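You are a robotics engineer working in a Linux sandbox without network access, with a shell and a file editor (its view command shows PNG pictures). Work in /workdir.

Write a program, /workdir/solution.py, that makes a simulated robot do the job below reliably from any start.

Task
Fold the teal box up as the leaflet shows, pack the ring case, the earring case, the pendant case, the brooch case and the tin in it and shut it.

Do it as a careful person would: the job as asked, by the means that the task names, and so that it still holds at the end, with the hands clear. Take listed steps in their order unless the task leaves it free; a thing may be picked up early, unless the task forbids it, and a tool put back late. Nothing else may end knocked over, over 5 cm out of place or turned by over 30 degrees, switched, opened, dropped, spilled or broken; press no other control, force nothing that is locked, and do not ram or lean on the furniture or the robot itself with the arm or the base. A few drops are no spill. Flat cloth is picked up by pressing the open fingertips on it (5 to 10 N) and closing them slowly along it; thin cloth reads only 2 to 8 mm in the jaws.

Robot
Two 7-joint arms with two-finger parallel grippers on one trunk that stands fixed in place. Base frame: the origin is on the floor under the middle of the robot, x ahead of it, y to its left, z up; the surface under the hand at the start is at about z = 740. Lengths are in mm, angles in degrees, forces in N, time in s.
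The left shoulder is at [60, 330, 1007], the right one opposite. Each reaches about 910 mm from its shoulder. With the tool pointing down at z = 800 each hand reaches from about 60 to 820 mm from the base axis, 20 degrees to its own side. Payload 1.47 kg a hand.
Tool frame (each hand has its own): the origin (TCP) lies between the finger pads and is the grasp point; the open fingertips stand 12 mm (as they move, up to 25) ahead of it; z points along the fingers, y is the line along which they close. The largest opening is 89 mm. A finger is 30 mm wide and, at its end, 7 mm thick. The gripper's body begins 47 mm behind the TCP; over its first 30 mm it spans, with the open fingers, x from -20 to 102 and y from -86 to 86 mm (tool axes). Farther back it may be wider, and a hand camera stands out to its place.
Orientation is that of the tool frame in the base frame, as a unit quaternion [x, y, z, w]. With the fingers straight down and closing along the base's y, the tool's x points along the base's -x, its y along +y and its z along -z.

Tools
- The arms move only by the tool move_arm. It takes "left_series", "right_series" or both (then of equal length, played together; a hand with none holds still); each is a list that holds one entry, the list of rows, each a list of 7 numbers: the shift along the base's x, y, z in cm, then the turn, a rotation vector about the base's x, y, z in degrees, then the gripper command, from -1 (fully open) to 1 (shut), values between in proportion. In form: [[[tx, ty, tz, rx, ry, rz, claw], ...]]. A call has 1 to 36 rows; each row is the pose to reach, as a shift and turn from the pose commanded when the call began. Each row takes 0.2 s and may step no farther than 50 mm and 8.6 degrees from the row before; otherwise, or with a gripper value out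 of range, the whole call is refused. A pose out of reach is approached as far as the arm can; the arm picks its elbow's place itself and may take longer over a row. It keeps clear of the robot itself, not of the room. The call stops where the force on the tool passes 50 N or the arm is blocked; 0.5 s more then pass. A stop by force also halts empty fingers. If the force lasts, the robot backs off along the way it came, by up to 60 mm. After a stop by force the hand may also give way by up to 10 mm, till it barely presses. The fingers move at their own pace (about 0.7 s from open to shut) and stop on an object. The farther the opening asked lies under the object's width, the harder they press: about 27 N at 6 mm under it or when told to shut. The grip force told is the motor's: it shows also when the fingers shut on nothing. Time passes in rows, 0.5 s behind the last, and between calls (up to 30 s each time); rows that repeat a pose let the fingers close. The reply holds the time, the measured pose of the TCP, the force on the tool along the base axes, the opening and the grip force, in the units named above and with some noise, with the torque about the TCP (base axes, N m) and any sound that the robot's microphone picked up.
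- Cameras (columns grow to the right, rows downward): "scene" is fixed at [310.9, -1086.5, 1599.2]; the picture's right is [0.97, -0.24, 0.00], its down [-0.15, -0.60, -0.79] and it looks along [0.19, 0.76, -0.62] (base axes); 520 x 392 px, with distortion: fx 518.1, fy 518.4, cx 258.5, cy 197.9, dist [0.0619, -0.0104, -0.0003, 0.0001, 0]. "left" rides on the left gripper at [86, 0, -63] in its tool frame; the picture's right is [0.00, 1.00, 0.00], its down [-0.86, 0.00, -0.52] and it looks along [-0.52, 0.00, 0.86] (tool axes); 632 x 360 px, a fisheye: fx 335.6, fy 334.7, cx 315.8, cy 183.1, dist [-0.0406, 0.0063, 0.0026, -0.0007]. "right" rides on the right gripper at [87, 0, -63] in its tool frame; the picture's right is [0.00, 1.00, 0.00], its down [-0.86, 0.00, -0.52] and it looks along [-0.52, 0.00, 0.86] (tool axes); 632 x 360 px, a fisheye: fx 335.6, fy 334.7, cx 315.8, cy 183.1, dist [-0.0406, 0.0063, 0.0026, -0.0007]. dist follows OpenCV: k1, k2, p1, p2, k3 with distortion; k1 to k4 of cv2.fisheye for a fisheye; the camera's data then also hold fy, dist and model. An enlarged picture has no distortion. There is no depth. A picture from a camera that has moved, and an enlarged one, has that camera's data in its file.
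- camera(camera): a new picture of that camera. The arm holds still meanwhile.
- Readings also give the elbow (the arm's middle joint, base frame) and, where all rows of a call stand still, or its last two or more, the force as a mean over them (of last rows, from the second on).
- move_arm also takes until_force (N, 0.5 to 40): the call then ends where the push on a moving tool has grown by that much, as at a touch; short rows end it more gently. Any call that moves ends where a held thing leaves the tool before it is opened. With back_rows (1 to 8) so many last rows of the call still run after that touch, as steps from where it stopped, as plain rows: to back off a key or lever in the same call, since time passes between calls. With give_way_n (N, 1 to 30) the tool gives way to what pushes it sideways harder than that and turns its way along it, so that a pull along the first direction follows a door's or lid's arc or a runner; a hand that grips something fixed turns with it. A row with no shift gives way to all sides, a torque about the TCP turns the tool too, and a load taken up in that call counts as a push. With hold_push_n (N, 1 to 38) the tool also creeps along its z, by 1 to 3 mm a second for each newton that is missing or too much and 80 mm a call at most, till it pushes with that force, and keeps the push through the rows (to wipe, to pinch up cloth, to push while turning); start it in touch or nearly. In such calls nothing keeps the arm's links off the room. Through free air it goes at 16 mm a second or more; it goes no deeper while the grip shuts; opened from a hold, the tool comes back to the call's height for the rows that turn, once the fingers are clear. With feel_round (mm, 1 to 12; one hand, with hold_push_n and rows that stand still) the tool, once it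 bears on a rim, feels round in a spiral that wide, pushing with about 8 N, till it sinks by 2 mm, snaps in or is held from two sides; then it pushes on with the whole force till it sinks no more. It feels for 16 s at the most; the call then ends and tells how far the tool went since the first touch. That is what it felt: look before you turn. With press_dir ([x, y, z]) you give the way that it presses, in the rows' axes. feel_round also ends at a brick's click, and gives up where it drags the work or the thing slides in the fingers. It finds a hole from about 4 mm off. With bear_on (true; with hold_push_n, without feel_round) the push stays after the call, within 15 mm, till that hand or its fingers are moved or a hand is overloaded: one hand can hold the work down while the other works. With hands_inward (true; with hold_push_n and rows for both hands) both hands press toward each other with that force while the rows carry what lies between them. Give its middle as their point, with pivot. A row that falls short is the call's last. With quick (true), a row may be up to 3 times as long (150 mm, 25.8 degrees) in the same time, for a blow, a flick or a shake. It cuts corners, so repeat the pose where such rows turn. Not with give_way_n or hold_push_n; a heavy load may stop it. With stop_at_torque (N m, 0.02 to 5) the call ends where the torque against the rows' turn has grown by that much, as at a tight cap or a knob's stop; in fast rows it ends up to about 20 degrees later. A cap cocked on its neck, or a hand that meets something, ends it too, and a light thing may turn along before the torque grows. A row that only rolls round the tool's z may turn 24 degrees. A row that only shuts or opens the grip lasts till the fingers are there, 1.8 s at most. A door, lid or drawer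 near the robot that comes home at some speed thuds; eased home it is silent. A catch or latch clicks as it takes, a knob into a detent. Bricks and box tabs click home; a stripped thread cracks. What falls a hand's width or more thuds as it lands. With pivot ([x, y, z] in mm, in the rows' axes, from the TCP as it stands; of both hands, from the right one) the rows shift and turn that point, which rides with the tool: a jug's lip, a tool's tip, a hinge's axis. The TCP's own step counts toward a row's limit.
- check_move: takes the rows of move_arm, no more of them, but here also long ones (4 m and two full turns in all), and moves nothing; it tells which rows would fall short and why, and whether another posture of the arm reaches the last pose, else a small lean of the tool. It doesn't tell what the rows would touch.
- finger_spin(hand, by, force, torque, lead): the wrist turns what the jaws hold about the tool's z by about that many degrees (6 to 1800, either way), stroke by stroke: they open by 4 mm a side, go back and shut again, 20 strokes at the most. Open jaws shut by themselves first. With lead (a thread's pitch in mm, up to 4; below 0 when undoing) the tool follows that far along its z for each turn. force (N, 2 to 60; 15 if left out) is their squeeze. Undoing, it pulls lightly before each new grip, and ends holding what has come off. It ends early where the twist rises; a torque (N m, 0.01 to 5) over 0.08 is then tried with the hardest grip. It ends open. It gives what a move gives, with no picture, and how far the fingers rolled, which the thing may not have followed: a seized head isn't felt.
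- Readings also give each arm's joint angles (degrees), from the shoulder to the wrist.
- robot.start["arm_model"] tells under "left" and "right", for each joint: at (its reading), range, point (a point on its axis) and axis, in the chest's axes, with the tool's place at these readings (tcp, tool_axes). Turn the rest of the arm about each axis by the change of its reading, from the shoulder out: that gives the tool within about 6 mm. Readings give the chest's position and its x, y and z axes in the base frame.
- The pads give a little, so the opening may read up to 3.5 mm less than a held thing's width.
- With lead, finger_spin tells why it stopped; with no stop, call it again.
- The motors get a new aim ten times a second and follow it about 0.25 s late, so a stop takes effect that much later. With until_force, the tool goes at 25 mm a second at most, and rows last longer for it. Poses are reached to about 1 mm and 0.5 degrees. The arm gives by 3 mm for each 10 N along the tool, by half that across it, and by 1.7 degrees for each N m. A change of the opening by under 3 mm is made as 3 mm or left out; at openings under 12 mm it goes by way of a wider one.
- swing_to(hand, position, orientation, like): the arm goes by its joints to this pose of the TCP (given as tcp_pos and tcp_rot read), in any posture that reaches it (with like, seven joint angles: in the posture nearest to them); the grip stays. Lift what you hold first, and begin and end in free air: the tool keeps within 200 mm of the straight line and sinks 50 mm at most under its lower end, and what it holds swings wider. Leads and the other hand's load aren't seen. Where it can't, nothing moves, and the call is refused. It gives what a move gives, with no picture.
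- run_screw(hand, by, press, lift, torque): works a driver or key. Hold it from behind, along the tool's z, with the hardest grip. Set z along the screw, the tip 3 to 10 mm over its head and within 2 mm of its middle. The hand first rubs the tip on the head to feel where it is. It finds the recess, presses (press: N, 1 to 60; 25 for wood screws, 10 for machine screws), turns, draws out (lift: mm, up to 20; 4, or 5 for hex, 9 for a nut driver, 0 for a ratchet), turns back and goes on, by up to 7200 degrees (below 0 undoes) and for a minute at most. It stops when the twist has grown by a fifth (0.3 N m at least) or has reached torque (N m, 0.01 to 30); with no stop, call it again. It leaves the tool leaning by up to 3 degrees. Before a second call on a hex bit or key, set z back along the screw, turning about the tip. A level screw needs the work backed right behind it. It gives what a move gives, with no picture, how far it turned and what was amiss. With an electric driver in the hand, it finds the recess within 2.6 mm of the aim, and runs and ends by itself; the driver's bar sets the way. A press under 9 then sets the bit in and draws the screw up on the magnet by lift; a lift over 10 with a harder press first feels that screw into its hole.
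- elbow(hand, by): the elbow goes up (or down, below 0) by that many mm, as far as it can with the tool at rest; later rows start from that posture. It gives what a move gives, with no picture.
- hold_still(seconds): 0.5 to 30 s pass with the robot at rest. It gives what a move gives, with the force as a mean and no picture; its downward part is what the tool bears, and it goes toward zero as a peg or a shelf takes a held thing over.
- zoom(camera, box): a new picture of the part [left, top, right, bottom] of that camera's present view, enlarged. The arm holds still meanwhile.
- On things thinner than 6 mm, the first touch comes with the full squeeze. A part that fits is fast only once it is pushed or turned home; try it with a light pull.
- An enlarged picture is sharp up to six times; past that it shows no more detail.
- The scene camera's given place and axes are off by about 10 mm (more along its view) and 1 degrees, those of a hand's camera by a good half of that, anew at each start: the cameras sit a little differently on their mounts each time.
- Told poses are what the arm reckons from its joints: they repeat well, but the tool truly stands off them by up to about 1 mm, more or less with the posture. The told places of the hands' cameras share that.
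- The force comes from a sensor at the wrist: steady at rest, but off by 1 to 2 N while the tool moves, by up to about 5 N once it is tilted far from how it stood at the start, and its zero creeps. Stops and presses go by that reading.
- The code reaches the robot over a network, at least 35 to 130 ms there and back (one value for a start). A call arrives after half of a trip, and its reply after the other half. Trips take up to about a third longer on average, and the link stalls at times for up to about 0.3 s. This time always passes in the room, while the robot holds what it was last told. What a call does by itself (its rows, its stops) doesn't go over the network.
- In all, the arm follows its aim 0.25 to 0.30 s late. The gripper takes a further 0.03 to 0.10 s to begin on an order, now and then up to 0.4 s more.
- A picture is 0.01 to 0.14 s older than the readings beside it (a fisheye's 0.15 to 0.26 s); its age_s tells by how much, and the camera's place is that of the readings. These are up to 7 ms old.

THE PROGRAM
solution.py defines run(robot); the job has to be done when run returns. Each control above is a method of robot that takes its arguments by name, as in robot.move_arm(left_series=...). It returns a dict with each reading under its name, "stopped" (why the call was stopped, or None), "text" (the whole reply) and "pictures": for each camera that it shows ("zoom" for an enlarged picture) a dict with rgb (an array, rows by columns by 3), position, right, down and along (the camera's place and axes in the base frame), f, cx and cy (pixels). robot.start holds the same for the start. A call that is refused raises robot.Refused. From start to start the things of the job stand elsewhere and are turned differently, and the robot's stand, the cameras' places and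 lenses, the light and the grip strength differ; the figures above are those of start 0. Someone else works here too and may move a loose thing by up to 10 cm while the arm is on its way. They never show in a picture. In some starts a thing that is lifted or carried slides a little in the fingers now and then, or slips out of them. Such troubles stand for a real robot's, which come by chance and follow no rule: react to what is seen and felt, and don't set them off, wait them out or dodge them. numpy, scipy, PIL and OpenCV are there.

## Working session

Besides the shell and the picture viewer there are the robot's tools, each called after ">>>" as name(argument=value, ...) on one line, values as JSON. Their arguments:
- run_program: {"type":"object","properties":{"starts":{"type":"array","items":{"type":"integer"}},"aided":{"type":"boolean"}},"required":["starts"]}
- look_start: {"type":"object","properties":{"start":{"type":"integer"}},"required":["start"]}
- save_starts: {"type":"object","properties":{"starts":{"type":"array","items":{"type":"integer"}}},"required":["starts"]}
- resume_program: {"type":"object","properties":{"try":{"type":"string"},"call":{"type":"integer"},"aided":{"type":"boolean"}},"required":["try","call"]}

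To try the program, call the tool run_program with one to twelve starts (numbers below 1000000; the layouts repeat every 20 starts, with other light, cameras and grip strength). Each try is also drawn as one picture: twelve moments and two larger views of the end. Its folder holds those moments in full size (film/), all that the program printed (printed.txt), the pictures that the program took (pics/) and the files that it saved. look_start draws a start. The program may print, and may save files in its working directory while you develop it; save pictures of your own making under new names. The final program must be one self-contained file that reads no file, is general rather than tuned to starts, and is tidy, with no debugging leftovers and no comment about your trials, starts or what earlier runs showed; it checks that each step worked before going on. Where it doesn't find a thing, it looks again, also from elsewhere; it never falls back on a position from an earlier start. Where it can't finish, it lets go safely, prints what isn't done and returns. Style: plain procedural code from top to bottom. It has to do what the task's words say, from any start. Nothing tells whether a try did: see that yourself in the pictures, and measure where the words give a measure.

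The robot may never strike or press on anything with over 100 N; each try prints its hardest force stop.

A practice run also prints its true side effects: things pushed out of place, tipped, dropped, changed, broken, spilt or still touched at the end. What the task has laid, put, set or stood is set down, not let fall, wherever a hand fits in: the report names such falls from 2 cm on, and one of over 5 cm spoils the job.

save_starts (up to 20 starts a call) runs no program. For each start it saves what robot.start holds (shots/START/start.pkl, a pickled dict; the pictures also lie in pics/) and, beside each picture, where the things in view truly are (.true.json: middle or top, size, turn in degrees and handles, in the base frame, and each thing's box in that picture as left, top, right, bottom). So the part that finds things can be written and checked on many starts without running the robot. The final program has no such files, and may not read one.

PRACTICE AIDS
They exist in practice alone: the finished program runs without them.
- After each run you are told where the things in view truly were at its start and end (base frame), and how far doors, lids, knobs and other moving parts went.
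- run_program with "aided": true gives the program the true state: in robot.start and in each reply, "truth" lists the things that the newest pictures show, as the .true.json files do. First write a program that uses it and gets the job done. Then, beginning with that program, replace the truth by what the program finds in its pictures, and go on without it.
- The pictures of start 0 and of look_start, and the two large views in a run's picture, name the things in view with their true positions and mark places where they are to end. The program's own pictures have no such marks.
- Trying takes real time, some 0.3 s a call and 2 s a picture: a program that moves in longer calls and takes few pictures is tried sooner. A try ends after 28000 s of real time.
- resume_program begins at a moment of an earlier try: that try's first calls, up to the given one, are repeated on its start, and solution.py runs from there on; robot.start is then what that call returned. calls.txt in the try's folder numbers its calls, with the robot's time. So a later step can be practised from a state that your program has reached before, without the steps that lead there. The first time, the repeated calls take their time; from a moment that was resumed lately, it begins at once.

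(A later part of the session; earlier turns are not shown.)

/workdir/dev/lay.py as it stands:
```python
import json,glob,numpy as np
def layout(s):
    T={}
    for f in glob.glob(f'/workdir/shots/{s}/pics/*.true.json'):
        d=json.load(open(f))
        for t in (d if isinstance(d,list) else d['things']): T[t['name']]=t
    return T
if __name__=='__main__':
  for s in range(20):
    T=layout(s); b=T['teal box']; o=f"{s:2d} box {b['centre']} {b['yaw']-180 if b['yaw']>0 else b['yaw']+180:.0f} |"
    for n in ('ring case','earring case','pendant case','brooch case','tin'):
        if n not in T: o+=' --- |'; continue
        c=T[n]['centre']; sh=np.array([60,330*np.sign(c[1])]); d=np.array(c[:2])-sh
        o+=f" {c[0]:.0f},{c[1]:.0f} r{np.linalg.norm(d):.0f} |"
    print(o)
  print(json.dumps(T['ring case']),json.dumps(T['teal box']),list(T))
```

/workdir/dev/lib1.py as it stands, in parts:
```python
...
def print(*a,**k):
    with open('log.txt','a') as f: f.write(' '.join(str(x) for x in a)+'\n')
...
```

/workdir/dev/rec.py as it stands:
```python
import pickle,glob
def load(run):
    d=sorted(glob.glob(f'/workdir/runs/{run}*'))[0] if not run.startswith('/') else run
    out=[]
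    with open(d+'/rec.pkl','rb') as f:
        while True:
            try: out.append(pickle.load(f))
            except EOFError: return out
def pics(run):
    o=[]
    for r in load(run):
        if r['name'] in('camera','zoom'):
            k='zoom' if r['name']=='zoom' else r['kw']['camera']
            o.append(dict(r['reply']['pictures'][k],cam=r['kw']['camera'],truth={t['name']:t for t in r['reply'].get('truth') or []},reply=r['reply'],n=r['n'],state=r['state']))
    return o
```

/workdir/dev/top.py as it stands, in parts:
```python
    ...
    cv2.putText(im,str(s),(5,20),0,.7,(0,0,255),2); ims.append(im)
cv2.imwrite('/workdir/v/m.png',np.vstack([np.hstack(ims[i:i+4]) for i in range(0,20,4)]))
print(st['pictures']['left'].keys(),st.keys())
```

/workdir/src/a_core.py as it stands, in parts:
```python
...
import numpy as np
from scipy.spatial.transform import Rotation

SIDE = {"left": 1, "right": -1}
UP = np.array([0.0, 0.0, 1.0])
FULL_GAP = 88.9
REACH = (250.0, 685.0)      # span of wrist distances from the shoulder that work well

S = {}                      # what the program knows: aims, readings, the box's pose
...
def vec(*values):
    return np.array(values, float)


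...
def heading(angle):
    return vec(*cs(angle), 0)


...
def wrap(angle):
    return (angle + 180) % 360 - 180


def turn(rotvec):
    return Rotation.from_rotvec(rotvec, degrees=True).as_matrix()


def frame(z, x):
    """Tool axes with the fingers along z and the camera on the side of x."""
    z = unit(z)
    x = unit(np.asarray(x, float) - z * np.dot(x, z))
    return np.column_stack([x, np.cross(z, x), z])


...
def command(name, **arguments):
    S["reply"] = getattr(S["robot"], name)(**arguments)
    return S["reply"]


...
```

```bash
cd /workdir && python3 - <<'EOF'
import pickle,numpy as np,sys
sys.path.insert(0,'dev')
from lay import layout
for s in range(0,20,3):
    d=pickle.load(open(f'shots/{s}/start.pkl','rb'))
    print(s,d['chest position'],d['left_tcp_pos'],d['right_tcp_pos'],d['pictures']['left']['f'],d['pictures']['left']['dist'])
T=layout(0)
for n,t in T.items():
    if 'teal' in n: print(n,{k:v for k,v in t.items() if k not in('name','box')})
EOF
cat > src/b_box.py <<'EOF'
# ---------------------------------------------------------------- the box

CARD = 3.0
WALL = 58.0                 # height of the walls, between creases
LID_HINGE = -139.6          # v of the creases behind the floor, with the blank flat
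FLAP_HINGE = -292.7


def both_sides(half):
    return half + [(-u, v) for u, v in half[::-1]]


# name: (the panel it hangs on, way from its crease to its free edge, outline starting on the crease)
PANELS = {
    "floor": (None, (0, 0), both_sides([(101.5, -81.5), (101.5, 81.5)])),
    "front wall": ("floor", (0, 1), both_sides([(101.5, 81.5), (101.5, 139.8)])),
    "wall top": ("front wall", (0, 1), both_sides([(98, 139.8), (98, 146.5)])),
    "inner wall": ("wall top", (0, 1), both_sides([(98, 146.5), (95, 203.5), (73, 203.5), (71, 206), (39, 206), (37, 203.5)])),
    "back wall": ("floor", (0, -1), both_sides([(101.5, -81.5), (101.5, LID_HINGE)])),
    "lid": ("back wall", (0, -1), both_sides([(97, LID_HINGE), (97, FLAP_HINGE)])),
    "flap": ("lid", (0, -1), both_sides([(92, FLAP_HINGE), (80.5, -342.5)])),
}
ENDS = {"far": 1, "near": -1}
for end, su in ENDS.items():
    PANELS[end + " side"] = ("floor", (su, 0), [
        (su * 101.5, -78.3), (su * 159.3, -78.3), (su * 159.3, 78.3), (su * 101.5, 78.3)])
    for wall, sv in (("front", 1), ("back", -1)):
        PANELS[f"{end} {wall} ear"] = (end + " side", (0, sv), [(su * u, sv * v) for u, v in (
            (104.5, 78.3), (157.5, 78.3), (157.5, 118), (148, 138), (104.5, 138))])
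    PANELS[end + " wing"] = ("lid", (su, 0), [(su * u, v) for u, v in (
        (97, -146.5), (105, -147.5), (118, -157.5), (130, -169.5), (139, -184.5), (147, -201.5), (147, -267), (97, -285))])


def panel_frames(angles):
    """For each panel the turn and shift that take it from the flat blank to its folded place."""
    frames = {"floor": (np.eye(3), np.zeros(3))}
    for name, (parent, out, outline) in list(PANELS.items())[1:]:
        R, shift_ = frames[parent]
        hinge = vec(*outline[0], CARD / 2)
        fold = turn(angles[name] * vec(out[1], -out[0], 0))
        frames[name] = R @ fold, R @ (hinge - fold @ hinge) + shift_
    return frames


def rim(outline, spacing):
    """Points along an outline, in the middle of the card's thickness."""
    corners = np.array([(u, v, CARD / 2) for u, v in outline])
    return np.vstack([np.linspace(a, b, int(np.linalg.norm(b - a) / spacing) + 1, endpoint=False)
                      for a, b in zip(corners, np.roll(corners, -1, axis=0))])


RIMS = {name: rim(outline, 7) for name, (_, _, outline) in PANELS.items()}


def box_axes(yaw):
    return np.column_stack([heading(yaw), heading(yaw + 90 * S["mirror"]), UP])


def to_base(point, pose=None):
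    x, y, yaw = S["box"] if pose is None else pose
    return np.asarray(point, float) @ box_axes(yaw).T + (x, y, TABLE)


def to_box(point):
    return (point - vec(*S["box"][:2], TABLE)) @ box_axes(S["box"][2])


def along(direction):
    """A direction of the box frame in the base frame."""
    return box_axes(S["box"][2]) @ direction


EOF
cat > src/c_vision.py <<'EOF'
# ---------------------------------------------------------------- seeing

def colours(rgb):
    return cv2.GaussianBlur(rgb.astype(np.float32), (0, 0), 0.7).transpose(2, 0, 1)


def grow(mask, radius):
    return cv2.dilate(mask.astype(np.uint8), cv2.getStructuringElement(cv2.MORPH_ELLIPSE, (2 * radius + 1,) * 2)) > 0


def distance_to(mask):
    return cv2.distanceTransform((~mask).astype(np.uint8), cv2.DIST_L2, cv2.DIST_MASK_PRECISE)


def read_picture(hand, picture):
    """Sort the pixels into teal card and bare table; "edge" is the signed distance from the card's edge."""
    view = dict(picture, hand=hand)
    r, g, b = colours(cv2.resize(picture["rgb"], None, fx=2, fy=2, interpolation=cv2.INTER_CUBIC))
    tint = (g - r) / (g + r + 10)
    sure = (tint > 0.24) & (b < 1.35 * g) & (b > 0.7 * g)
    wood = (tint < -0.02) & (tint > -0.22) & (b < 0.82 * g) & (b > 0.35 * g) & (g > 25)
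    wood = ~grow(~wood, 1)
    teal = (tint > 0.12) & grow(~grow(~sure, 1), 5)
    known = teal | grow(wood, 6)
    view["edge"] = np.where(teal, 0.5 - distance_to(known & ~teal), distance_to(teal) - 0.5) / 2
    view["edge"][~known] = np.nan
    view["teal"], view["wood"] = teal[::2, ::2], wood[::2, ::2]
    return view


def look(hand):
    return read_picture(hand, command("camera", camera=hand)["pictures"][hand])


def camera_pose(view, mount):
    """The camera's place and axes, put right by the shift and turn found for its mount."""
    axes = np.column_stack([view["right"], view["down"], view["along"]])
    return view["position"] + axes @ mount[:3], axes @ turn(mount[3:])


def project(view, points, mount=None):
    place, axes = camera_pose(view, S["mount"][view["hand"]] if mount is None else mount)
    x, y, z = np.moveaxis((points - place) @ axes, -1, 0)
    radius = np.hypot(x, y) + 1e-9
    angle = np.arctan2(radius, z)
    scale = angle * np.polyval([*view["dist"][::-1], 1], np.minimum(angle, 1.4) ** 2) / radius
    return np.stack([view["cx"] + view["f"] * x * scale, view["cy"] + view["fy"] * y * scale], axis=-1)


def sample(image, pixels, outside=0.0):
    return map_coordinates(image, np.moveaxis(pixels, -1, 0)[::-1], float, order=1, cval=outside)


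def panel_pixels(view, pose, angles, mount=None):
    """Each panel's rim in the picture, on the face that is turned to the camera."""
    faces = []
    for name, (R, shift_) in panel_frames(angles).items():
        points = to_base(RIMS[name] @ R.T + shift_, pose)
        normal = box_axes(pose[2]) @ R[:, 2]
        faces.append(points + normal * CARD / 2 * np.sign(normal @ (view["position"] - points[0])))
    return project(view, np.vstack(faces), mount)


def silhouette(view, pixels):
    mask = np.zeros(view["teal"].shape, np.uint8)
    for face in np.split(pixels, np.cumsum([len(points) for points in RIMS.values()])[:-1]):
        cv2.fillPoly(mask, [np.round(face * 8).astype(np.int32)], 1, shift=3)
    return mask > 0


def fit_box(views, slack, calibrate=False, scales=(12, 6, 3, 2, 1, 1)):
    """Lay the model's outline on the card's edges in the pictures.

    Refines the box's pose, the folds named in slack (name: degrees that it may be off) and, if asked,
    the cameras' mounts. Returns the share of the visible outline that lies on an edge.
    """
    start = np.r_[S["box"], [S["angles"][name] for name in slack], S["mount"]["left"], S["mount"]["right"]]
    spread = np.r_[20, 20, 5, list(slack.values()), [5, 5, 5, 0.6, 0.6, 0.6] * 2 * calibrate]

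    def unpack(x):
        return x[:3], {**S["angles"], **dict(zip(slack, x[3:]))}, {"left": x[-12:-6], "right": x[-6:]}

    def outline(x):
        pose, angles, mounts = unpack(x)
        return [panel_pixels(view, pose, angles, mounts[view["hand"]]) for view in views]

    def misses(x, outer):
        return np.concatenate([sample(view["edge"], 2 * pixels[chosen] + 0.5, np.nan)
                               for view, pixels, chosen in zip(views, outline(x), outer)])

    x = start.copy()
    steps = np.eye(len(x))[:len(spread)] * np.clip(spread / 8, 0.1, 0.5)[:, None]
    steps[2] /= 3
    for scale in scales:
        outer = [sample(grow(~grow(silhouette(view, pixels), 2), 3), pixels) > 0.2
                 for view, pixels in zip(views, outline(x))]
        miss = misses(x, outer)
        slopes = np.column_stack([(misses(x + step, outer) - misses(x - step, outer)) / (2 * step.sum()) for step in steps])
        seen = np.isfinite(miss + slopes.sum(axis=1))
        miss, slopes = miss[seen], slopes[seen]
        weighted = slopes.T * 0.5 / (1 + (miss / scale) ** 2) ** 2
        x[:len(spread)] -= np.linalg.solve(weighted @ slopes + np.diag(spread ** -2.0),
                                           weighted @ miss + (x - start)[:len(spread)] / spread ** 2)
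    S["box"], S["angles"], S["mount"] = unpack(x)
    return np.sum(abs(miss) < 2) / max(len(miss), 30)


def search_box(views, reach, turns):
    """Coarse search round the present pose for the one that puts most card on teal and least on wood."""
    points = np.vstack([(0.85 * RIMS[name][::5] + 0.15 * RIMS[name].mean(axis=0)) @ R.T + shift_
                        for name, (R, shift_) in panel_frames(S["angles"]).items()])
    span = np.arange(-reach, reach + 1, 12.0)
    shifts = vec(*[(x, y, 0) for x in span for y in span])
    best = (-np.inf,)
    for yaw in S["box"][2] + turns:
        placed = to_base(points, (*S["box"][:2], yaw)) + shifts[:, None]
        score = sum(sample(view["teal"] - 2.0 * view["wood"], project(view, placed)).sum(axis=1) for view in views)
        best = max(best, (score.max(), *(S["box"][:2] + shifts[score.argmax(), :2]), yaw))
    S["box"] = vec(*best[1:])


def table_map(views, key, height=0.0):
    """In how many of the views each cell of the table shows this kind of pixel."""
    return sum(sample(view[key], project(view, CELLS + UP * height)) > 0.5 for view in views)


def find_blank(views):
    """Find the flat blank, and with it how the hand cameras sit on their mounts."""
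    count, blobs, sizes, _ = cv2.connectedComponentsWithStats((table_map(views, "teal") > 0).astype(np.uint8))
    if count < 2:
        return False
    blank = CELLS[blobs == 1 + sizes[1:, cv2.CC_STAT_AREA].argmax()]
    S["mirror"], S["box"] = 1, vec(*blank.mean(axis=0)[:2], 0)
    search_box(views, 84, np.arange(0, 360, 8))
    if abs(wrap(S["box"][2])) > 90:
        S["mirror"] = -1
    S["box"][2] = wrap(2 * S["box"][2]) / 2
    fit_box(views, {}, scales=(20, 12, 8))
    return fit_box(views, {}, calibrate=True) > 0.8


EOF
python3 - <<'EOF'
import re
s=open('/workdir/src/a_core.py').read()
s=s.replace("from scipy.spatial.transform import Rotation","from scipy.ndimage import map_coordinates\nfrom scipy.spatial.transform import Rotation")
s=s.replace("FULL_GAP = 88.9\n","TABLE = 740.0\nCELL = 4.0                  # size of a cell in maps of the table\nCELLS = np.stack(np.meshgrid(np.arange(100, 1000, CELL), np.arange(-700, 700, CELL), TABLE, indexing=\"ij\"), -1)[:, :, 0]\nFULL_GAP = 88.9\n")
open('/workdir/src/a_core.py','w').write(s)
EOF
cat > dev/tv.py <<'EOF'
import sys,glob,time; sys.path.insert(0,'/workdir/dev')
from rec import *
for f in sorted(glob.glob('/workdir/src/*.py')): exec(compile(open(f).read(),f,'exec'))
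np.set_printoptions(suppress=True,linewidth=200,precision=2)
def fresh(): S.update(mount={h:np.zeros(6) for h in SIDE},angles={n:0.0 for n in list(PANELS)[1:]},mirror=1)
def true_box(T):
    b=T['teal box']; a=b['yaw']-180
    ws=[t for n,t in T.items() if n in('teal box lid','teal box inner wall','teal box lid flap') and abs(t['now'])<1]
    return vec(*b['centre'][:2],wrap(2*a)/2)
def overlay(view,sc=1):
    im=np.ascontiguousarray(view['rgb'][:,:,::-1]); im=cv2.resize(im,None,fx=sc,fy=sc)
    for p in panel_pixels(view,S['box'],S['angles']): 
        if np.abs(p).max()<3000: cv2.circle(im,tuple(np.round(((p+.5)*sc-.5)*8).astype(int).tolist()),6,(0,0,255),-1,cv2.LINE_AA,3)
    return im
def mont(ims,cols,name='m'):
    while len(ims)%cols: ims.append(ims[0]*0)
    cv2.imwrite(f'/workdir/v/{name}.png',np.vstack([np.hstack(ims[i:i+cols]) for i in range(0,len(ims),cols)]))
EOF
cat > /tmp/t1.py <<'EOF'
exec(open('/workdir/dev/tv.py').read())
for s in (1,2,5,12,16,18):
    P=pics(f'039_start{s}' if s!=1 else '/workdir/runs/039_start1'); fresh(); t=time.time()
    V=[read_picture(p['cam'],p) for p in P[:8]]; t1=time.time()
    ok=find_blank(V); T={}
    for p in P: T.update(p['truth'])
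    print(s,ok,S['box'],true_box(T),S['mirror'],S['mount']['left'],S['mount']['right'],round(t1-t,1),round(time.time()-t1,1),fit_box(V,{},scales=(1,)))
EOF
python3 /tmp/t1.py
```

```text
0 [0.2, -0.1, 1007.0] [474.9, 245.6, 988.5] [433.4, -160.5, 1039.7] 335.6 [-0.0406  0.0063  0.0026 -0.0007]
3 [-0.1, -0.1, 1007.2] [406.4, 221.7, 1081.3] [495.0, -97.3, 1044.6] 335.6 [-0.0406  0.0063  0.0026 -0.0007]
6 [-0.2, -0.1, 1007.0] [420.2, 194.6, 1036.5] [480.3, -629.8, 1002.8] 335.6 [-0.0406  0.0063  0.0026 -0.0007]
9 [-0.1, -0.1, 1006.9] [482.0, 448.6, 1075.0] [462.6, -5.4, 1077.1] 335.6 [-0.0406  0.0063  0.0026 -0.0007]
12 [0.3, 0.1, 1007.1] [473.8, 242.1, 993.0] [451.6, -100.0, 1028.7] 335.6 [-0.0406  0.0063  0.0026 -0.0007]
15 [0.0, -0.3, 1007.2] [368.8, 132.2, 1075.8] [429.7, -173.1, 1044.7] 335.6 [-0.0406  0.0063  0.0026 -0.0007]
18 [-0.0, 0.1, 1006.7] [426.3, 180.4, 1069.7] [453.2, -664.0, 991.6] 335.6 [-0.0406  0.0063  0.0026 -0.0007]
teal box {'centre': [536.0, 15.0, 741.0], 'size': [203.0, 163.0, 3.0], 'yaw': 177.0, 'tilt': 0, 'foot_top_z': [740.0, 743.0]}
teal box inside {'top': [536.0, 14.0, 743.0], 'size': [176.0, 126.0], 'yaw': 177.0}
teal box inner wall {'centre': [544.0, 190.0, 741.0], 'handles': [[544.0, 211.0, 741.0]], 'moves': 'turns', 'axis': [1.0, -0.04, 0.0], 'pivot': [542.0, 162.0, 741.0], 'now': -0.0, 'shut_open': [90.0, 0.0]}
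teal box wall top {'centre': [542.0, 158.0, 741.0], 'moves': 'turns', 'axis': [1.0, -0.04, 0.0], 'pivot': [542.0, 155.0, 741.0], 'now': -0.0, 'shut_open': [90.0, 0.0]}
teal box right front ear {'centre': [410.0, 129.0, 741.0], 'handles': [[415.0, 151.0, 741.0]], 'moves': 'turns', 'axis': [1.0, -0.04, 0.0], 'pivot': [408.0, 99.0, 741.0], 'now': -0.0, 'shut_open': [90.0, 0.0]}
teal box front wall {'centre': [541.0, 126.0, 741.0], 'moves': 'turns', 'axis': [1.0, -0.04, 0.0], 'pivot': [539.0, 97.0, 741.0], 'now': -0.0, 'shut_open': [90.0, 0.0]}
teal box right lid wing {'centre': [407.0, -199.0, 741.0], 'handles': [[387.0, -212.0, 741.0]], 'moves': 'turns', 'axis': [0.04, 1.0, 0.0], 'pivot': [430.0, -196.0, 741.0], 'now': 0.0, 'shut_open': [90.0, 0.0]}
teal box right back ear {'centre': [401.0, -86.0, 741.0], 'handles': [[404.0, -109.0, 741.0]], 'moves': 'turns', 'axis': [-1.0, 0.04, 0.0], 'pivot': [401.0, -57.0, 741.0], 'now': 0.0, 'shut_open': [90.0, 0.0]}
teal box lid {'centre': [526.0, -201.0, 741.0], 'moves': 'turns', 'axis': [-1.0, 0.04, 0.0], 'pivot': [530.0, -124.0, 741.0], 'now': 0.0, 'shut_open': [90.0, 0.0]}
teal box back wall {'centre': [531.0, -95.0, 741.0], 'moves': 'turns', 'axis': [-1.0, 0.04, 0.0], 'pivot': [532.0, -66.0, 741.0], 'now': -0.0, 'shut_open': [90.0, 0.0]}
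teal box left front ear {'centre': [671.0, 117.0, 741.0], 'handles': [[661.0, 140.0, 741.0]], 'moves': 'turns', 'axis': [1.0, -0.04, 0.0], 'pivot': [670.0, 88.0, 741.0], 'now': -0.0, 'shut_open': [90.0, 0.0]}
1 True [451.59 141.56 -36.14] [453. 142. -36.] 1 [ 4.88  4.98 -1.86  0.63  0.05 -0.21] [-1.29  7.19  3.09  0.2  -0.33  0.09] 0.3 2.1 0.8707015130674003
2 True [587.57 -75.77 -23.49] [588. -73. -23.] 1 [ 0.55 -0.49 -5.67 -0.27  0.07  0.3 ] [-1.03  1.54  4.41 -0.03 -0.25  0.31] 0.2 2.1 0.9754558204768583
5 True [530.46 -30.41 -16.3 ] [530. -30. -16.] 1 [  1.08   1.66 -12.78  -0.35   0.07  -0.25] [ 1.57 -0.35  5.67 -0.8   0.11  0.01] 0.2 2.1 0.9510439164866811
12 True [579.7  -54.79   6.14] [579. -55.   6.] -1 [ 7.11 -0.97  1.86 -0.05  0.22 -0.11] [ 2.56 -2.93 -6.06 -0.01 -0.18  0.02] 0.2 2.1 0.9585921325051759
16 True [371.47 113.45  14.44] [372. 113.  14.] 1 [-2.46 -1.32  4.61  0.45  0.12  0.49] [-5.22  6.42 -6.6  -0.93  0.23 -0.04] 0.2 2.1 0.9413315754779169
18 True [564.26 -13.91 -20.98] [563. -13. -21.] 1 [ 2.51 -0.29 -0.26 -0.4   0.26 -0.55] [ 3.99  2.99 -2.64 -0.3   0.08  0.01] 0.2 2.1 0.8419864559819413
```

```bash
cd /workdir && cat >> dev/tv.py <<'EOF'
def true_flat(T):
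    """precise pose from the many rounded pivots of a flat blank"""
    piv={'front wall':(0,81.5),'wall top':(0,139.8),'inner wall':(0,146.5),'back wall':(0,-81.5),'lid':(0,-139.6),'lid flap':(0,-292.7),'left side':(101.5,0),'right side':(-101.5,0),
     'left front ear':(131,78.3),'right front ear':(-131,78.3),'left back ear':(131,-78.3),'right back ear':(-131,-78.3)}
    A=[(0,0)];Bp=[T['teal box']['centre'][:2]]
    for n,p in piv.items():
        t=T.get('teal box '+n)
        if t and abs(t['now'])<2: A.append(p);Bp.append(t['pivot'][:2])
    A=np.array(A)@[1,1j];Bp=np.array(Bp)@[1,1j]; r=np.sum((Bp-Bp.mean())*np.conj(A-A.mean())); r/=abs(r); o=Bp.mean()-r*A.mean()
    return vec(o.real,o.imag,wrap(2*np.degrees(np.angle(r)))/2)
EOF
cat > /tmp/t2.py <<'EOF'
exec(open('/workdir/dev/tv.py').read())
acc=0;cnt=0
uu,vv=np.meshgrid(np.arange(0,175,.25),np.arange(215,-355,-.25))
for s in (1,2,5,12,16,18):
    P=pics(f'039_start{s}' if s!=1 else '/workdir/runs/039_start1'); fresh(); t=time.time()
    V=[read_picture(p['cam'],p) for p in P[:8]]; t1=time.time()
    ok=find_blank(V); T={}
    for p in P: T.update(p['truth'])
    b=S['box'].copy(); q=fit_box(V,{},True,scales=(2,1,1,1))
    print(s,ok,b-true_flat(T),S['box']-true_flat(T),S['mount']['left'],S['mount']['right'],q)
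    for v in V:
        for su in (1,-1):
            px=project(v,to_base(np.stack([su*uu,vv,uu*0+3],-1))).astype(np.float32)
            e=cv2.remap(v['edge'].astype(np.float32),2*px[...,0]+.5,2*px[...,1]+.5,cv2.INTER_LINEAR,borderValue=np.nan)
            w=np.isfinite(e); acc=acc+np.where(w,e<0,0)*1.; cnt=cnt+w
im=cv2.cvtColor((255*acc/np.maximum(cnt,1)).astype(np.uint8),cv2.COLOR_GRAY2BGR)
for n,(_,_,o) in PANELS.items(): cv2.polylines(im,[np.array([(u*4,(215-v)*4) for u,v in o]).round().astype(np.int32)],True,(0,0,255),1)
for k in range(-350,215,10): cv2.line(im,(0,(215-k)*4),(8,(215-k)*4),(255,0,0)); k%50 or cv2.putText(im,str(k),(10,(215-k)*4+4),0,.4,(255,0,0))
cv2.imwrite('/workdir/v/m.png',np.hstack([im[:1140],im[1140:]]))
EOF
python3 /tmp/t2.py
```

```text
1 True [-0.97 -0.5   0.09] [-0.97 -0.5   0.09] [ 5.06  5.37 -1.84  0.68  0.03 -0.21] [-1.28  7.41  3.1   0.23 -0.33  0.09] 0.875952875952876
2 True [-0.13 -2.37 -0.45] [-0.15 -2.46 -0.46] [ 0.59 -0.47 -5.75 -0.27  0.07  0.31] [-1.06  1.53  4.4  -0.02 -0.25  0.33] 0.9754040758959944
5 True [ 0.67 -0.27  0.09] [ 0.67 -0.23  0.09] [  1.01   1.63 -12.82  -0.35   0.07  -0.24] [ 1.69 -0.53  5.68 -0.82  0.1   0.  ] 0.9563636363636364
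12 True [ 0.72  0.3  -0.1 ] [ 0.71  0.29 -0.1 ] [ 7.27 -0.98  1.85 -0.05  0.2  -0.11] [ 2.66 -3.09 -6.13 -0.03 -0.19  0.01] 0.9599170697995854
16 True [-0.73  0.19  0.  ] [-0.73  0.17  0.01] [-2.6  -1.36  4.63  0.45  0.13  0.49] [-5.22  6.36 -6.62 -0.93  0.23 -0.04] 0.9438943894389439
18 True [ 0.83 -0.54  0.14] [ 0.84 -0.53  0.14] [ 2.54 -0.39 -0.27 -0.42  0.25 -0.55] [ 4.09  3.   -2.67 -0.3   0.07  0.01] 0.88300395256917
```

View /workdir/v/m.png

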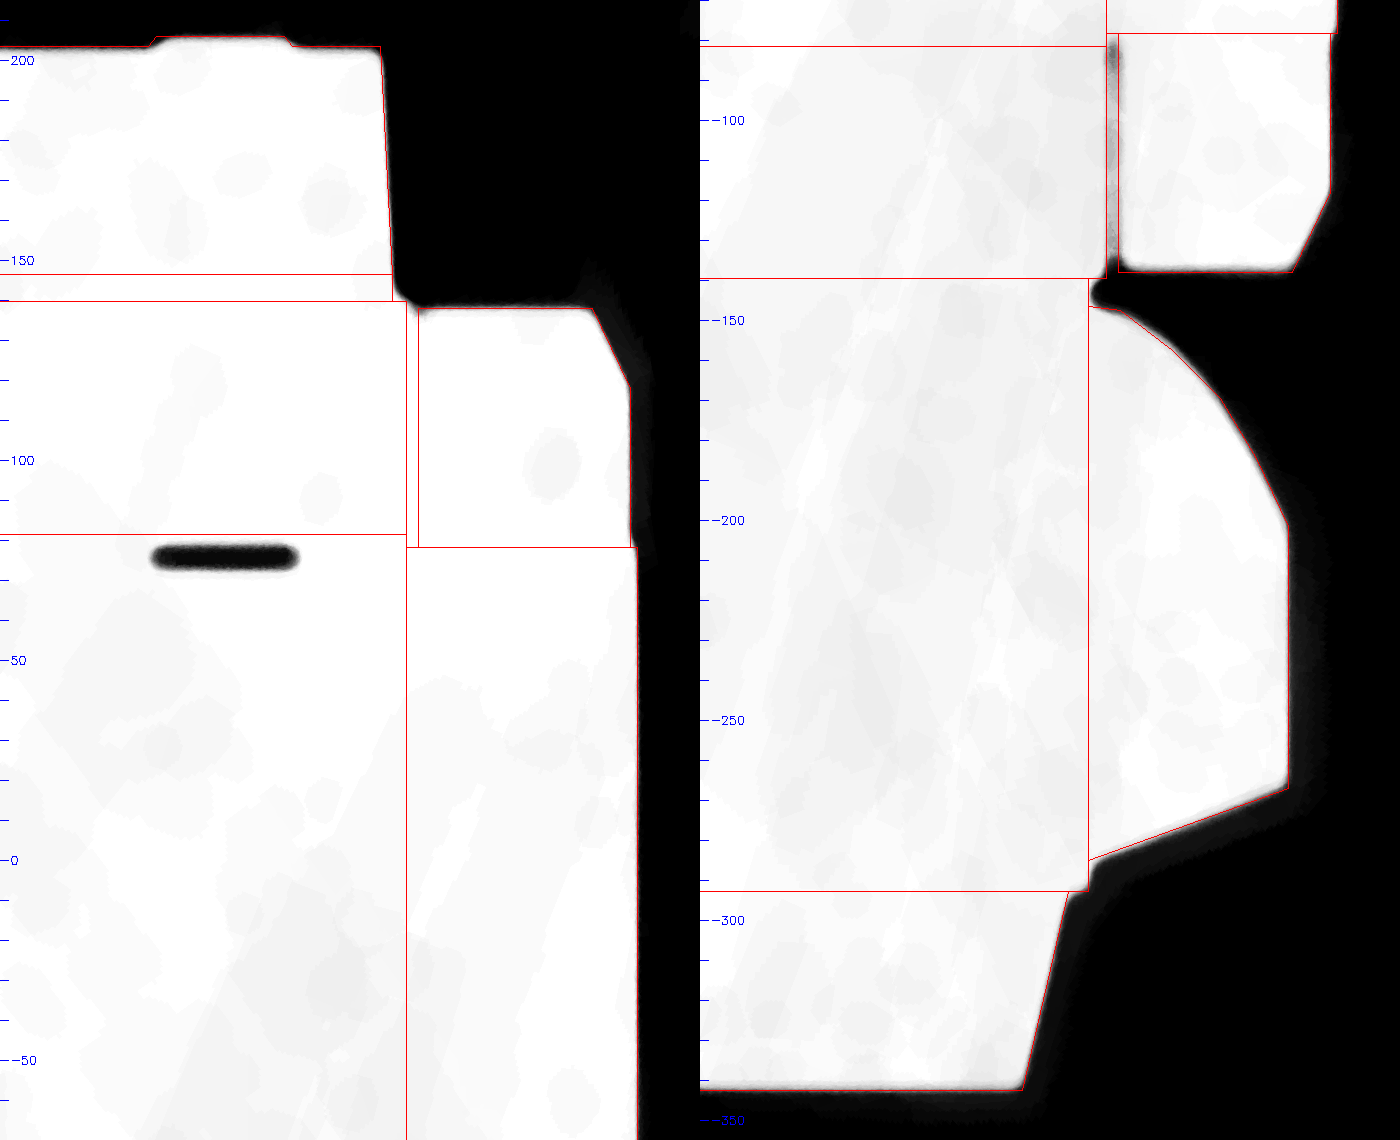

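```bash
cd /workdir && cat > /tmp/t3.py <<'EOF'
exec(open('/workdir/dev/tv.py').read())
for s in (1,2,18):
    P=pics(f'039_start{s}' if s!=1 else '/workdir/runs/039_start1'); fresh(); t=time.time()
    V=[read_picture(p['cam'],p) for p in P[:8]]; t1=time.time()
    ok=find_blank(V); b=S['box'].copy(); T={}
    for p in P: T.update(p['truth'])
    ims=[]
    for v in V:
        S['box']=b.copy(); im=overlay(v); px=panel_pixels(v,b,S['angles']); o=sample(grow(~grow(silhouette(v,px),2),3),px)>.2; m=sample(v['edge'],2*px[o]+.5,np.nan)
        im=np.ascontiguousarray(v['rgb'][:,:,::-1])
        for p,e in zip(px[o],m):
            if np.isfinite(e): cv2.circle(im,tuple(p.round().astype(int).tolist()),2,(0,0,255) if e>1 else (255,0,0) if e<-1 else (255,255,255),-1)
        ims.append(im)
        q=fit_box([v],{},scales=(2,1,1)); print(s,v['hand'],S['box']-true_flat(T),round(q,2),np.isfinite(m).sum(),np.nanmedian(m).round(2),v['truth'].get('teal box',{}).get('centre'))
    if s==2: mont([ims[i] for i in (1,2,3,5,6,7)],2)
EOF
python3 /tmp/t3.py 2>&1 | grep -v Warn
```

```text
  return np.nanmean(a, axis, out=out, keepdims=keepdims)
1 left [-0.67 -1.3   0.04] 1.0 80 0.43 [453.0, 142.0, 741.0]
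1 left [-0.71 -0.13  0.12] 0.99 201 0.11 [453.0, 142.0, 741.0]
1 left [-1.3 -0.8  0.1] 0.79 254 -0.12 [453.0, 142.0, 741.0]
1 left [-1.15 -0.54  0.07] 0.81 231 -0.13 [453.0, 142.0, 741.0]
1 right [-0.97 -0.5   0.09] 0.0 0 nan [453.0, 142.0, 741.0]
1 right [-1.06 -0.33  0.16] 1.0 207 0.09 [453.0, 142.0, 741.0]
1 right [-0.66 -0.08  0.04] 0.86 270 0.01 [453.0, 142.0, 741.0]
1 right [-0.92 -0.17  0.09] 0.78 219 0.03 [453.0, 142.0, 741.0]
2 left [-0.13 -2.37 -0.45] 0.0 0 nan [588.0, -73.0, 741.0]
2 left [-0.09 -2.65 -0.45] 1.0 279 0.07 [588.0, -73.0, 741.0]
2 left [ 0.06 -2.84 -0.37] 0.99 194 0.18 [588.0, -73.0, 741.0]
2 left [-0.31 -2.95 -0.42] 0.91 217 0.19 [588.0, -73.0, 741.0]
2 right [ 0.53 -0.35 -0.41] 1.0 107 0.6 [588.0, -73.0, 741.0]
2 right [-0.25 -2.79 -0.42] 0.98 255 -0.12 [588.0, -73.0, 741.0]
2 right [ 0.05 -1.76 -0.52] 0.99 169 -0.03 [588.0, -73.0, 741.0]
2 right [-0.4  -2.09 -0.51] 0.99 208 0.23 [588.0, -73.0, 741.0]
18 left [ 0.83 -0.54  0.14] 0.0 0 nan [563.0, -13.0, 741.0]
18 left [ 0.87 -0.32  0.13] 0.88 266 -0.16 [563.0, -13.0, 741.0]
18 left [ 0.91 -0.53  0.16] 0.85 192 -0.16 [563.0, -13.0, 741.0]
18 left [ 0.61 -0.62  0.03] 0.92 219 0.02 [563.0, -13.0, 741.0]
18 right [ 0.68 -0.04  0.16] 0.79 65 0.18 [563.0, -13.0, 741.0]
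18 right [ 0.93 -0.75  0.2 ] 0.83 266 -0.13 [563.0, -13.0, 741.0]
18 right [ 0.65 -0.76  0.16] 0.78 199 -0.15 [563.0, -13.0, 741.0]
18 right [ 0.89 -0.47  0.15] 0.79 229 -0.03 [563.0, -13.0, 741.0]
```

View /workdir/v/m.png

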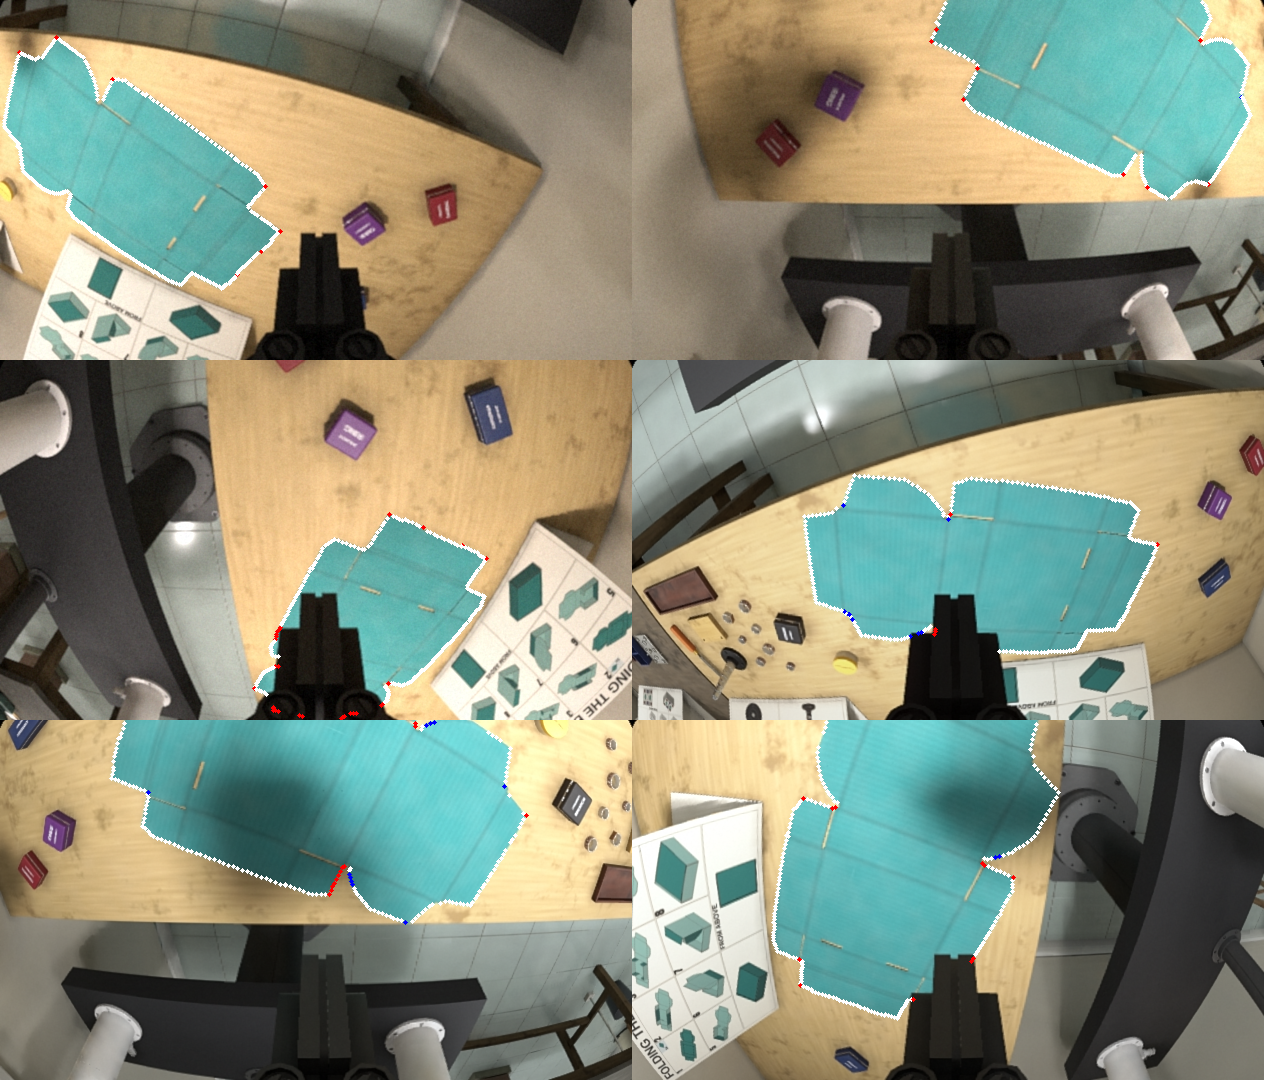

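```bash
cd /workdir && cat > /tmp/t4.py <<'EOF'
exec(open('/workdir/dev/tv.py').read())
ims=[]
for s in (1,2,5,12,16,18):
    P=pics(f'039_start{s}' if s!=1 else '/workdir/runs/039_start1'); fresh()
    V=[read_picture(p['cam'],p) for p in P[:8]]; find_blank(V)
    for h in SIDE:
        vs=[v for v in V if v['hand']==h]; mx=np.max([v['rgb'].astype(float).mean(2) for v in vs],0)
        v=vs[1]; r=v['reply']; p=vec(*r[h+'_tcp_pos']); R=Rotation.from_quat(r[h+'_tcp_rot']).as_matrix()
        pts=np.array([(15,-7,25),(15,7,25),(15,-7,15),(15,7,15)])@R.T+p; px=project(v,pts)
        im=cv2.resize(cv2.cvtColor((255*(mx/255)**.6).astype(np.uint8),cv2.COLOR_GRAY2BGR)[200:300,260:380],None,fx=3,fy=3,interpolation=cv2.INTER_CUBIC)
        for q in px: cv2.circle(im,tuple(((q-[260,200]+.5)*3).round().astype(int).tolist()),2,(0,0,255),-1)
        ims.append(im); print(s,h,r[h+'_finger_gap'],R.T@(v['position']-p),R.T@v['along'])
mont(ims,4)
EOF
python3 /tmp/t4.py 2>&1 | grep -v Warn
```

```text
Traceback (most recent call last):
  File "/tmp/t4.py", line 8, in <module>
    v=vs[1]; r=v['reply']; p=vec(*r[h+'_tcp_pos']); R=Rotation.from_quat(r[h+'_tcp_rot']).as_matrix()
                                  ~^^^^^^^^^^^^^^
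KeyError: 'left_tcp_pos'
```

View /workdir/v/m.png

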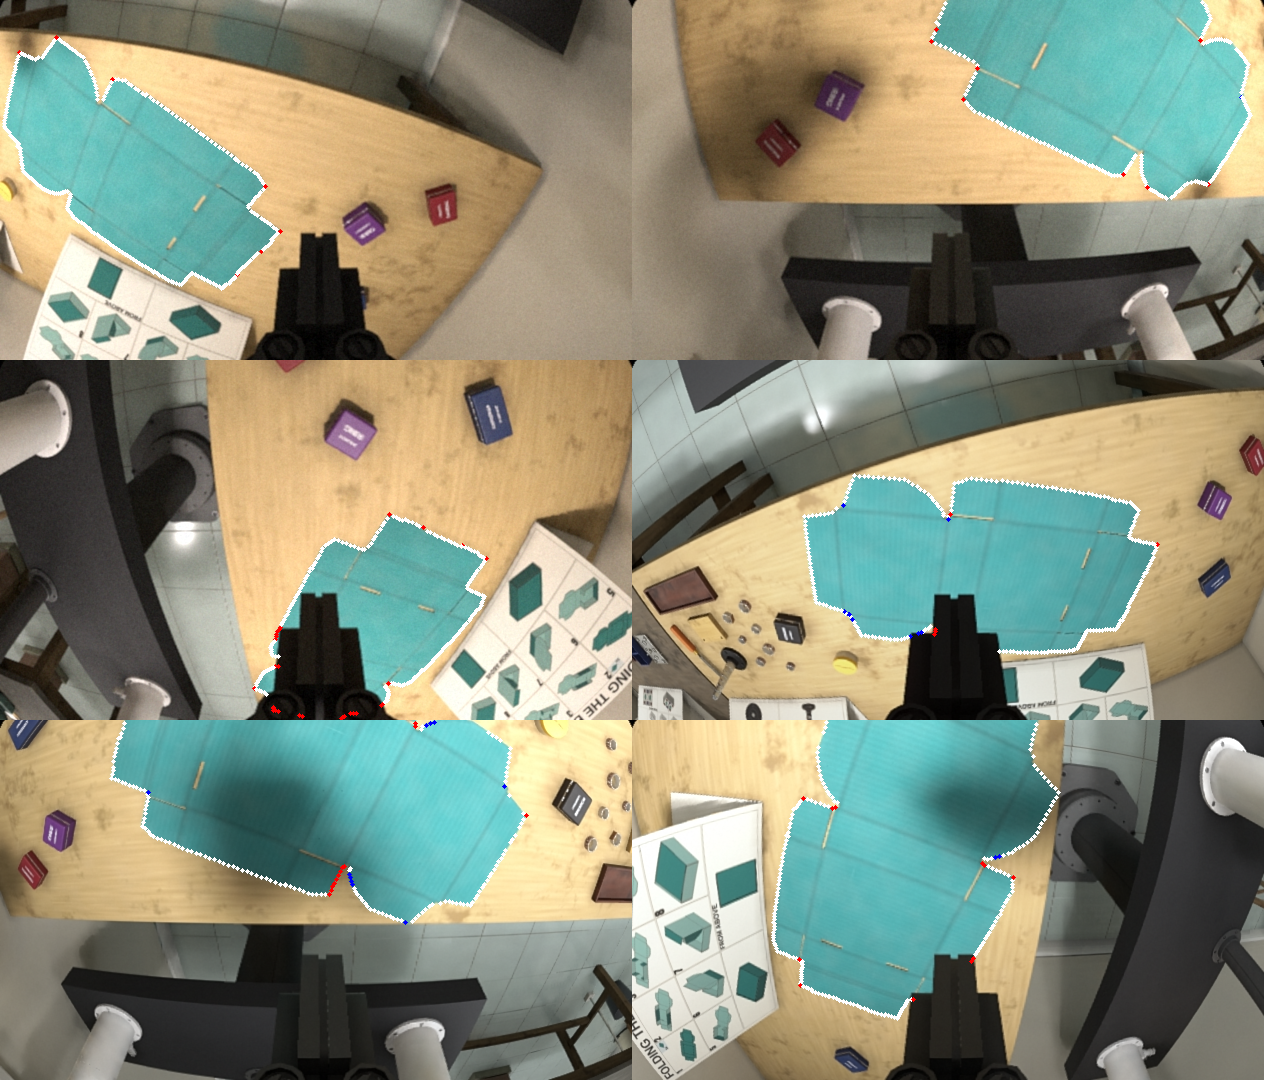

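```bash
cd /workdir && python3 - <<'EOF'
s=open('/workdir/src/a_core.py').read()
s=s.replace('''    S["reply"] = getattr(S["robot"], name)(**arguments)
    return S["reply"]
''','''    reply = getattr(S["robot"], name)(**arguments)
    if "left_tcp_pos" in reply:
        S["reply"] = reply
    return reply
''')
open('/workdir/src/a_core.py','w').write(s)
s=open('/workdir/dev/rec.py').read()
s=s.replace("    for r in load(run):\n","    for r in load(run):\n        if 'left_tcp_pos' in r['reply']: last=r['reply']\n").replace("reply=r['reply'],n=","reply=last,n=")
open('/workdir/dev/rec.py','w').write(s)
EOF
python3 /tmp/t4.py 2>&1 | grep -v Warn
```

```text
1 left 0.0 [ 85.98   0.23 -63.28] [-0.52 -0.    0.86]
1 right 0.0 [ 85.5   -0.32 -62.86] [-0.52 -0.    0.86]
2 left 0.0 [ 86.26   0.12 -63.28] [-0.52 -0.    0.86]
2 right 0.0 [ 86.65   0.81 -62.83] [-0.52 -0.    0.85]
5 left 0.0 [ 86.56  -0.17 -63.53] [-0.52 -0.    0.86]
5 right 0.0 [ 86.08   0.75 -63.02] [-0.52 -0.    0.85]
12 left 0.0 [ 86.44   0.07 -63.33] [-0.52 -0.    0.86]
12 right 0.0 [ 85.55   0.51 -63.01] [-0.52 -0.    0.86]
16 left 0.0 [ 86.36  -0.43 -63.6 ] [-0.52 -0.    0.86]
16 right 0.0 [ 87.11   0.92 -62.67] [-0.52 -0.    0.86]
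18 left 0.0 [ 85.81   0.35 -63.9 ] [-0.52  0.    0.86]
18 right 0.0 [ 85.14  -0.53 -62.82] [-0.52  0.    0.86]
```

View /workdir/v/m.png

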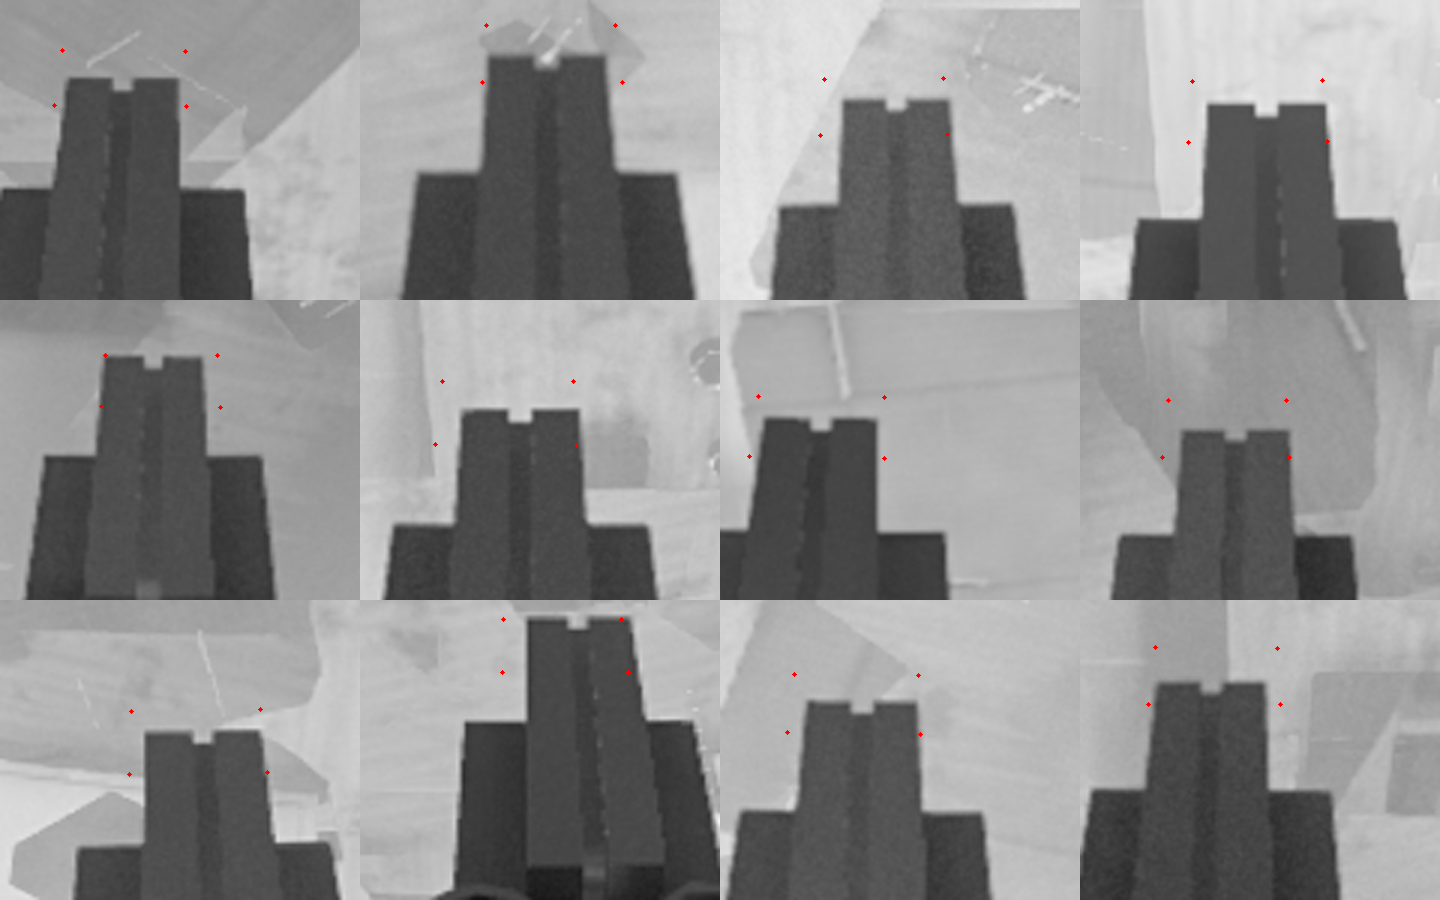

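```bash
cd /workdir && cat > /tmp/t5.py <<'EOF'
exec(open('/workdir/dev/tv.py').read())
def fingertip(views):
    bright = np.max([colours(view["rgb"]).mean(axis=0) for view in views], axis=0)[170:300, 250:380]
    dark = bright < np.median(bright[-10:, 50:80]) + 35
    top = np.flatnonzero(dark.sum(axis=1) < 18).max() + 1
    return vec(250 + np.nonzero(dark[top + 4:top + 14])[1].mean(), 170 + top - 0.5)
out=[]
for s in (1,2,5,12,16,18):
    P=pics(f'039_start{s}' if s!=1 else '/workdir/runs/039_start1'); fresh()
    V=[read_picture(p['cam'],p) for p in P[:8]]; find_blank(V)
    for h in SIDE:
        vs=[v for v in V if v['hand']==h]; t=fingertip(vs); o=[]
        for v in vs:
            r=v['reply']; p=vec(*r[h+'_tcp_pos']); R=Rotation.from_quat(r[h+'_tcp_rot']).as_matrix()
            o.append(R.T@(v['position']-p))
        px=project(v,R@vec(15,0,25)+p); out.append(t-px); print(s,h,t,t-px,np.ptp(o,axis=0))
print(np.mean(out,0),np.median(out,0),np.std(out,0))
EOF
python3 /tmp/t5.py 2>&1 | grep -v Warn
```

```text
1 left [299.75 225.5 ] [-1.61  8.73] [0.59 0.87 0.44]
1 right [321.95 218.5 ] [-2.05  7.4 ] [1.51 1.64 0.25]
2 left [318.5 233.5] [4.13 8.79] [0.72 0.46 0.3 ]
2 right [322.05 234.5 ] [3.02 9.89] [1.05 1.53 0.19]
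5 left [310.45 218.5 ] [-2.24  1.36] [0.94 0.7  0.49]
5 right [313.15 236.5 ] [0.75 9.84] [1.03 1.53 0.13]
12 left [292.3 239.5] [-1.81  8.45] [0.69 0.74 0.36]
12 right [311.05 242.5 ] [-1.13  8.75] [1.65 1.23 0.66]
16 left [327.45 243.5 ] [4.56 8.7 ] [0.73 0.77 0.34]
16 right [333.  206.5] [5.52 4.21] [1.82 1.74 0.3 ]
18 left [306.55 233.5 ] [1.23 7.4 ] [0.6  0.83 0.37]
18 right [302.9 227.5] [-2.47  7.85] [1.76 1.44 0.28]
[0.66 7.61] [-0.19  8.58] [2.84 2.36]
```

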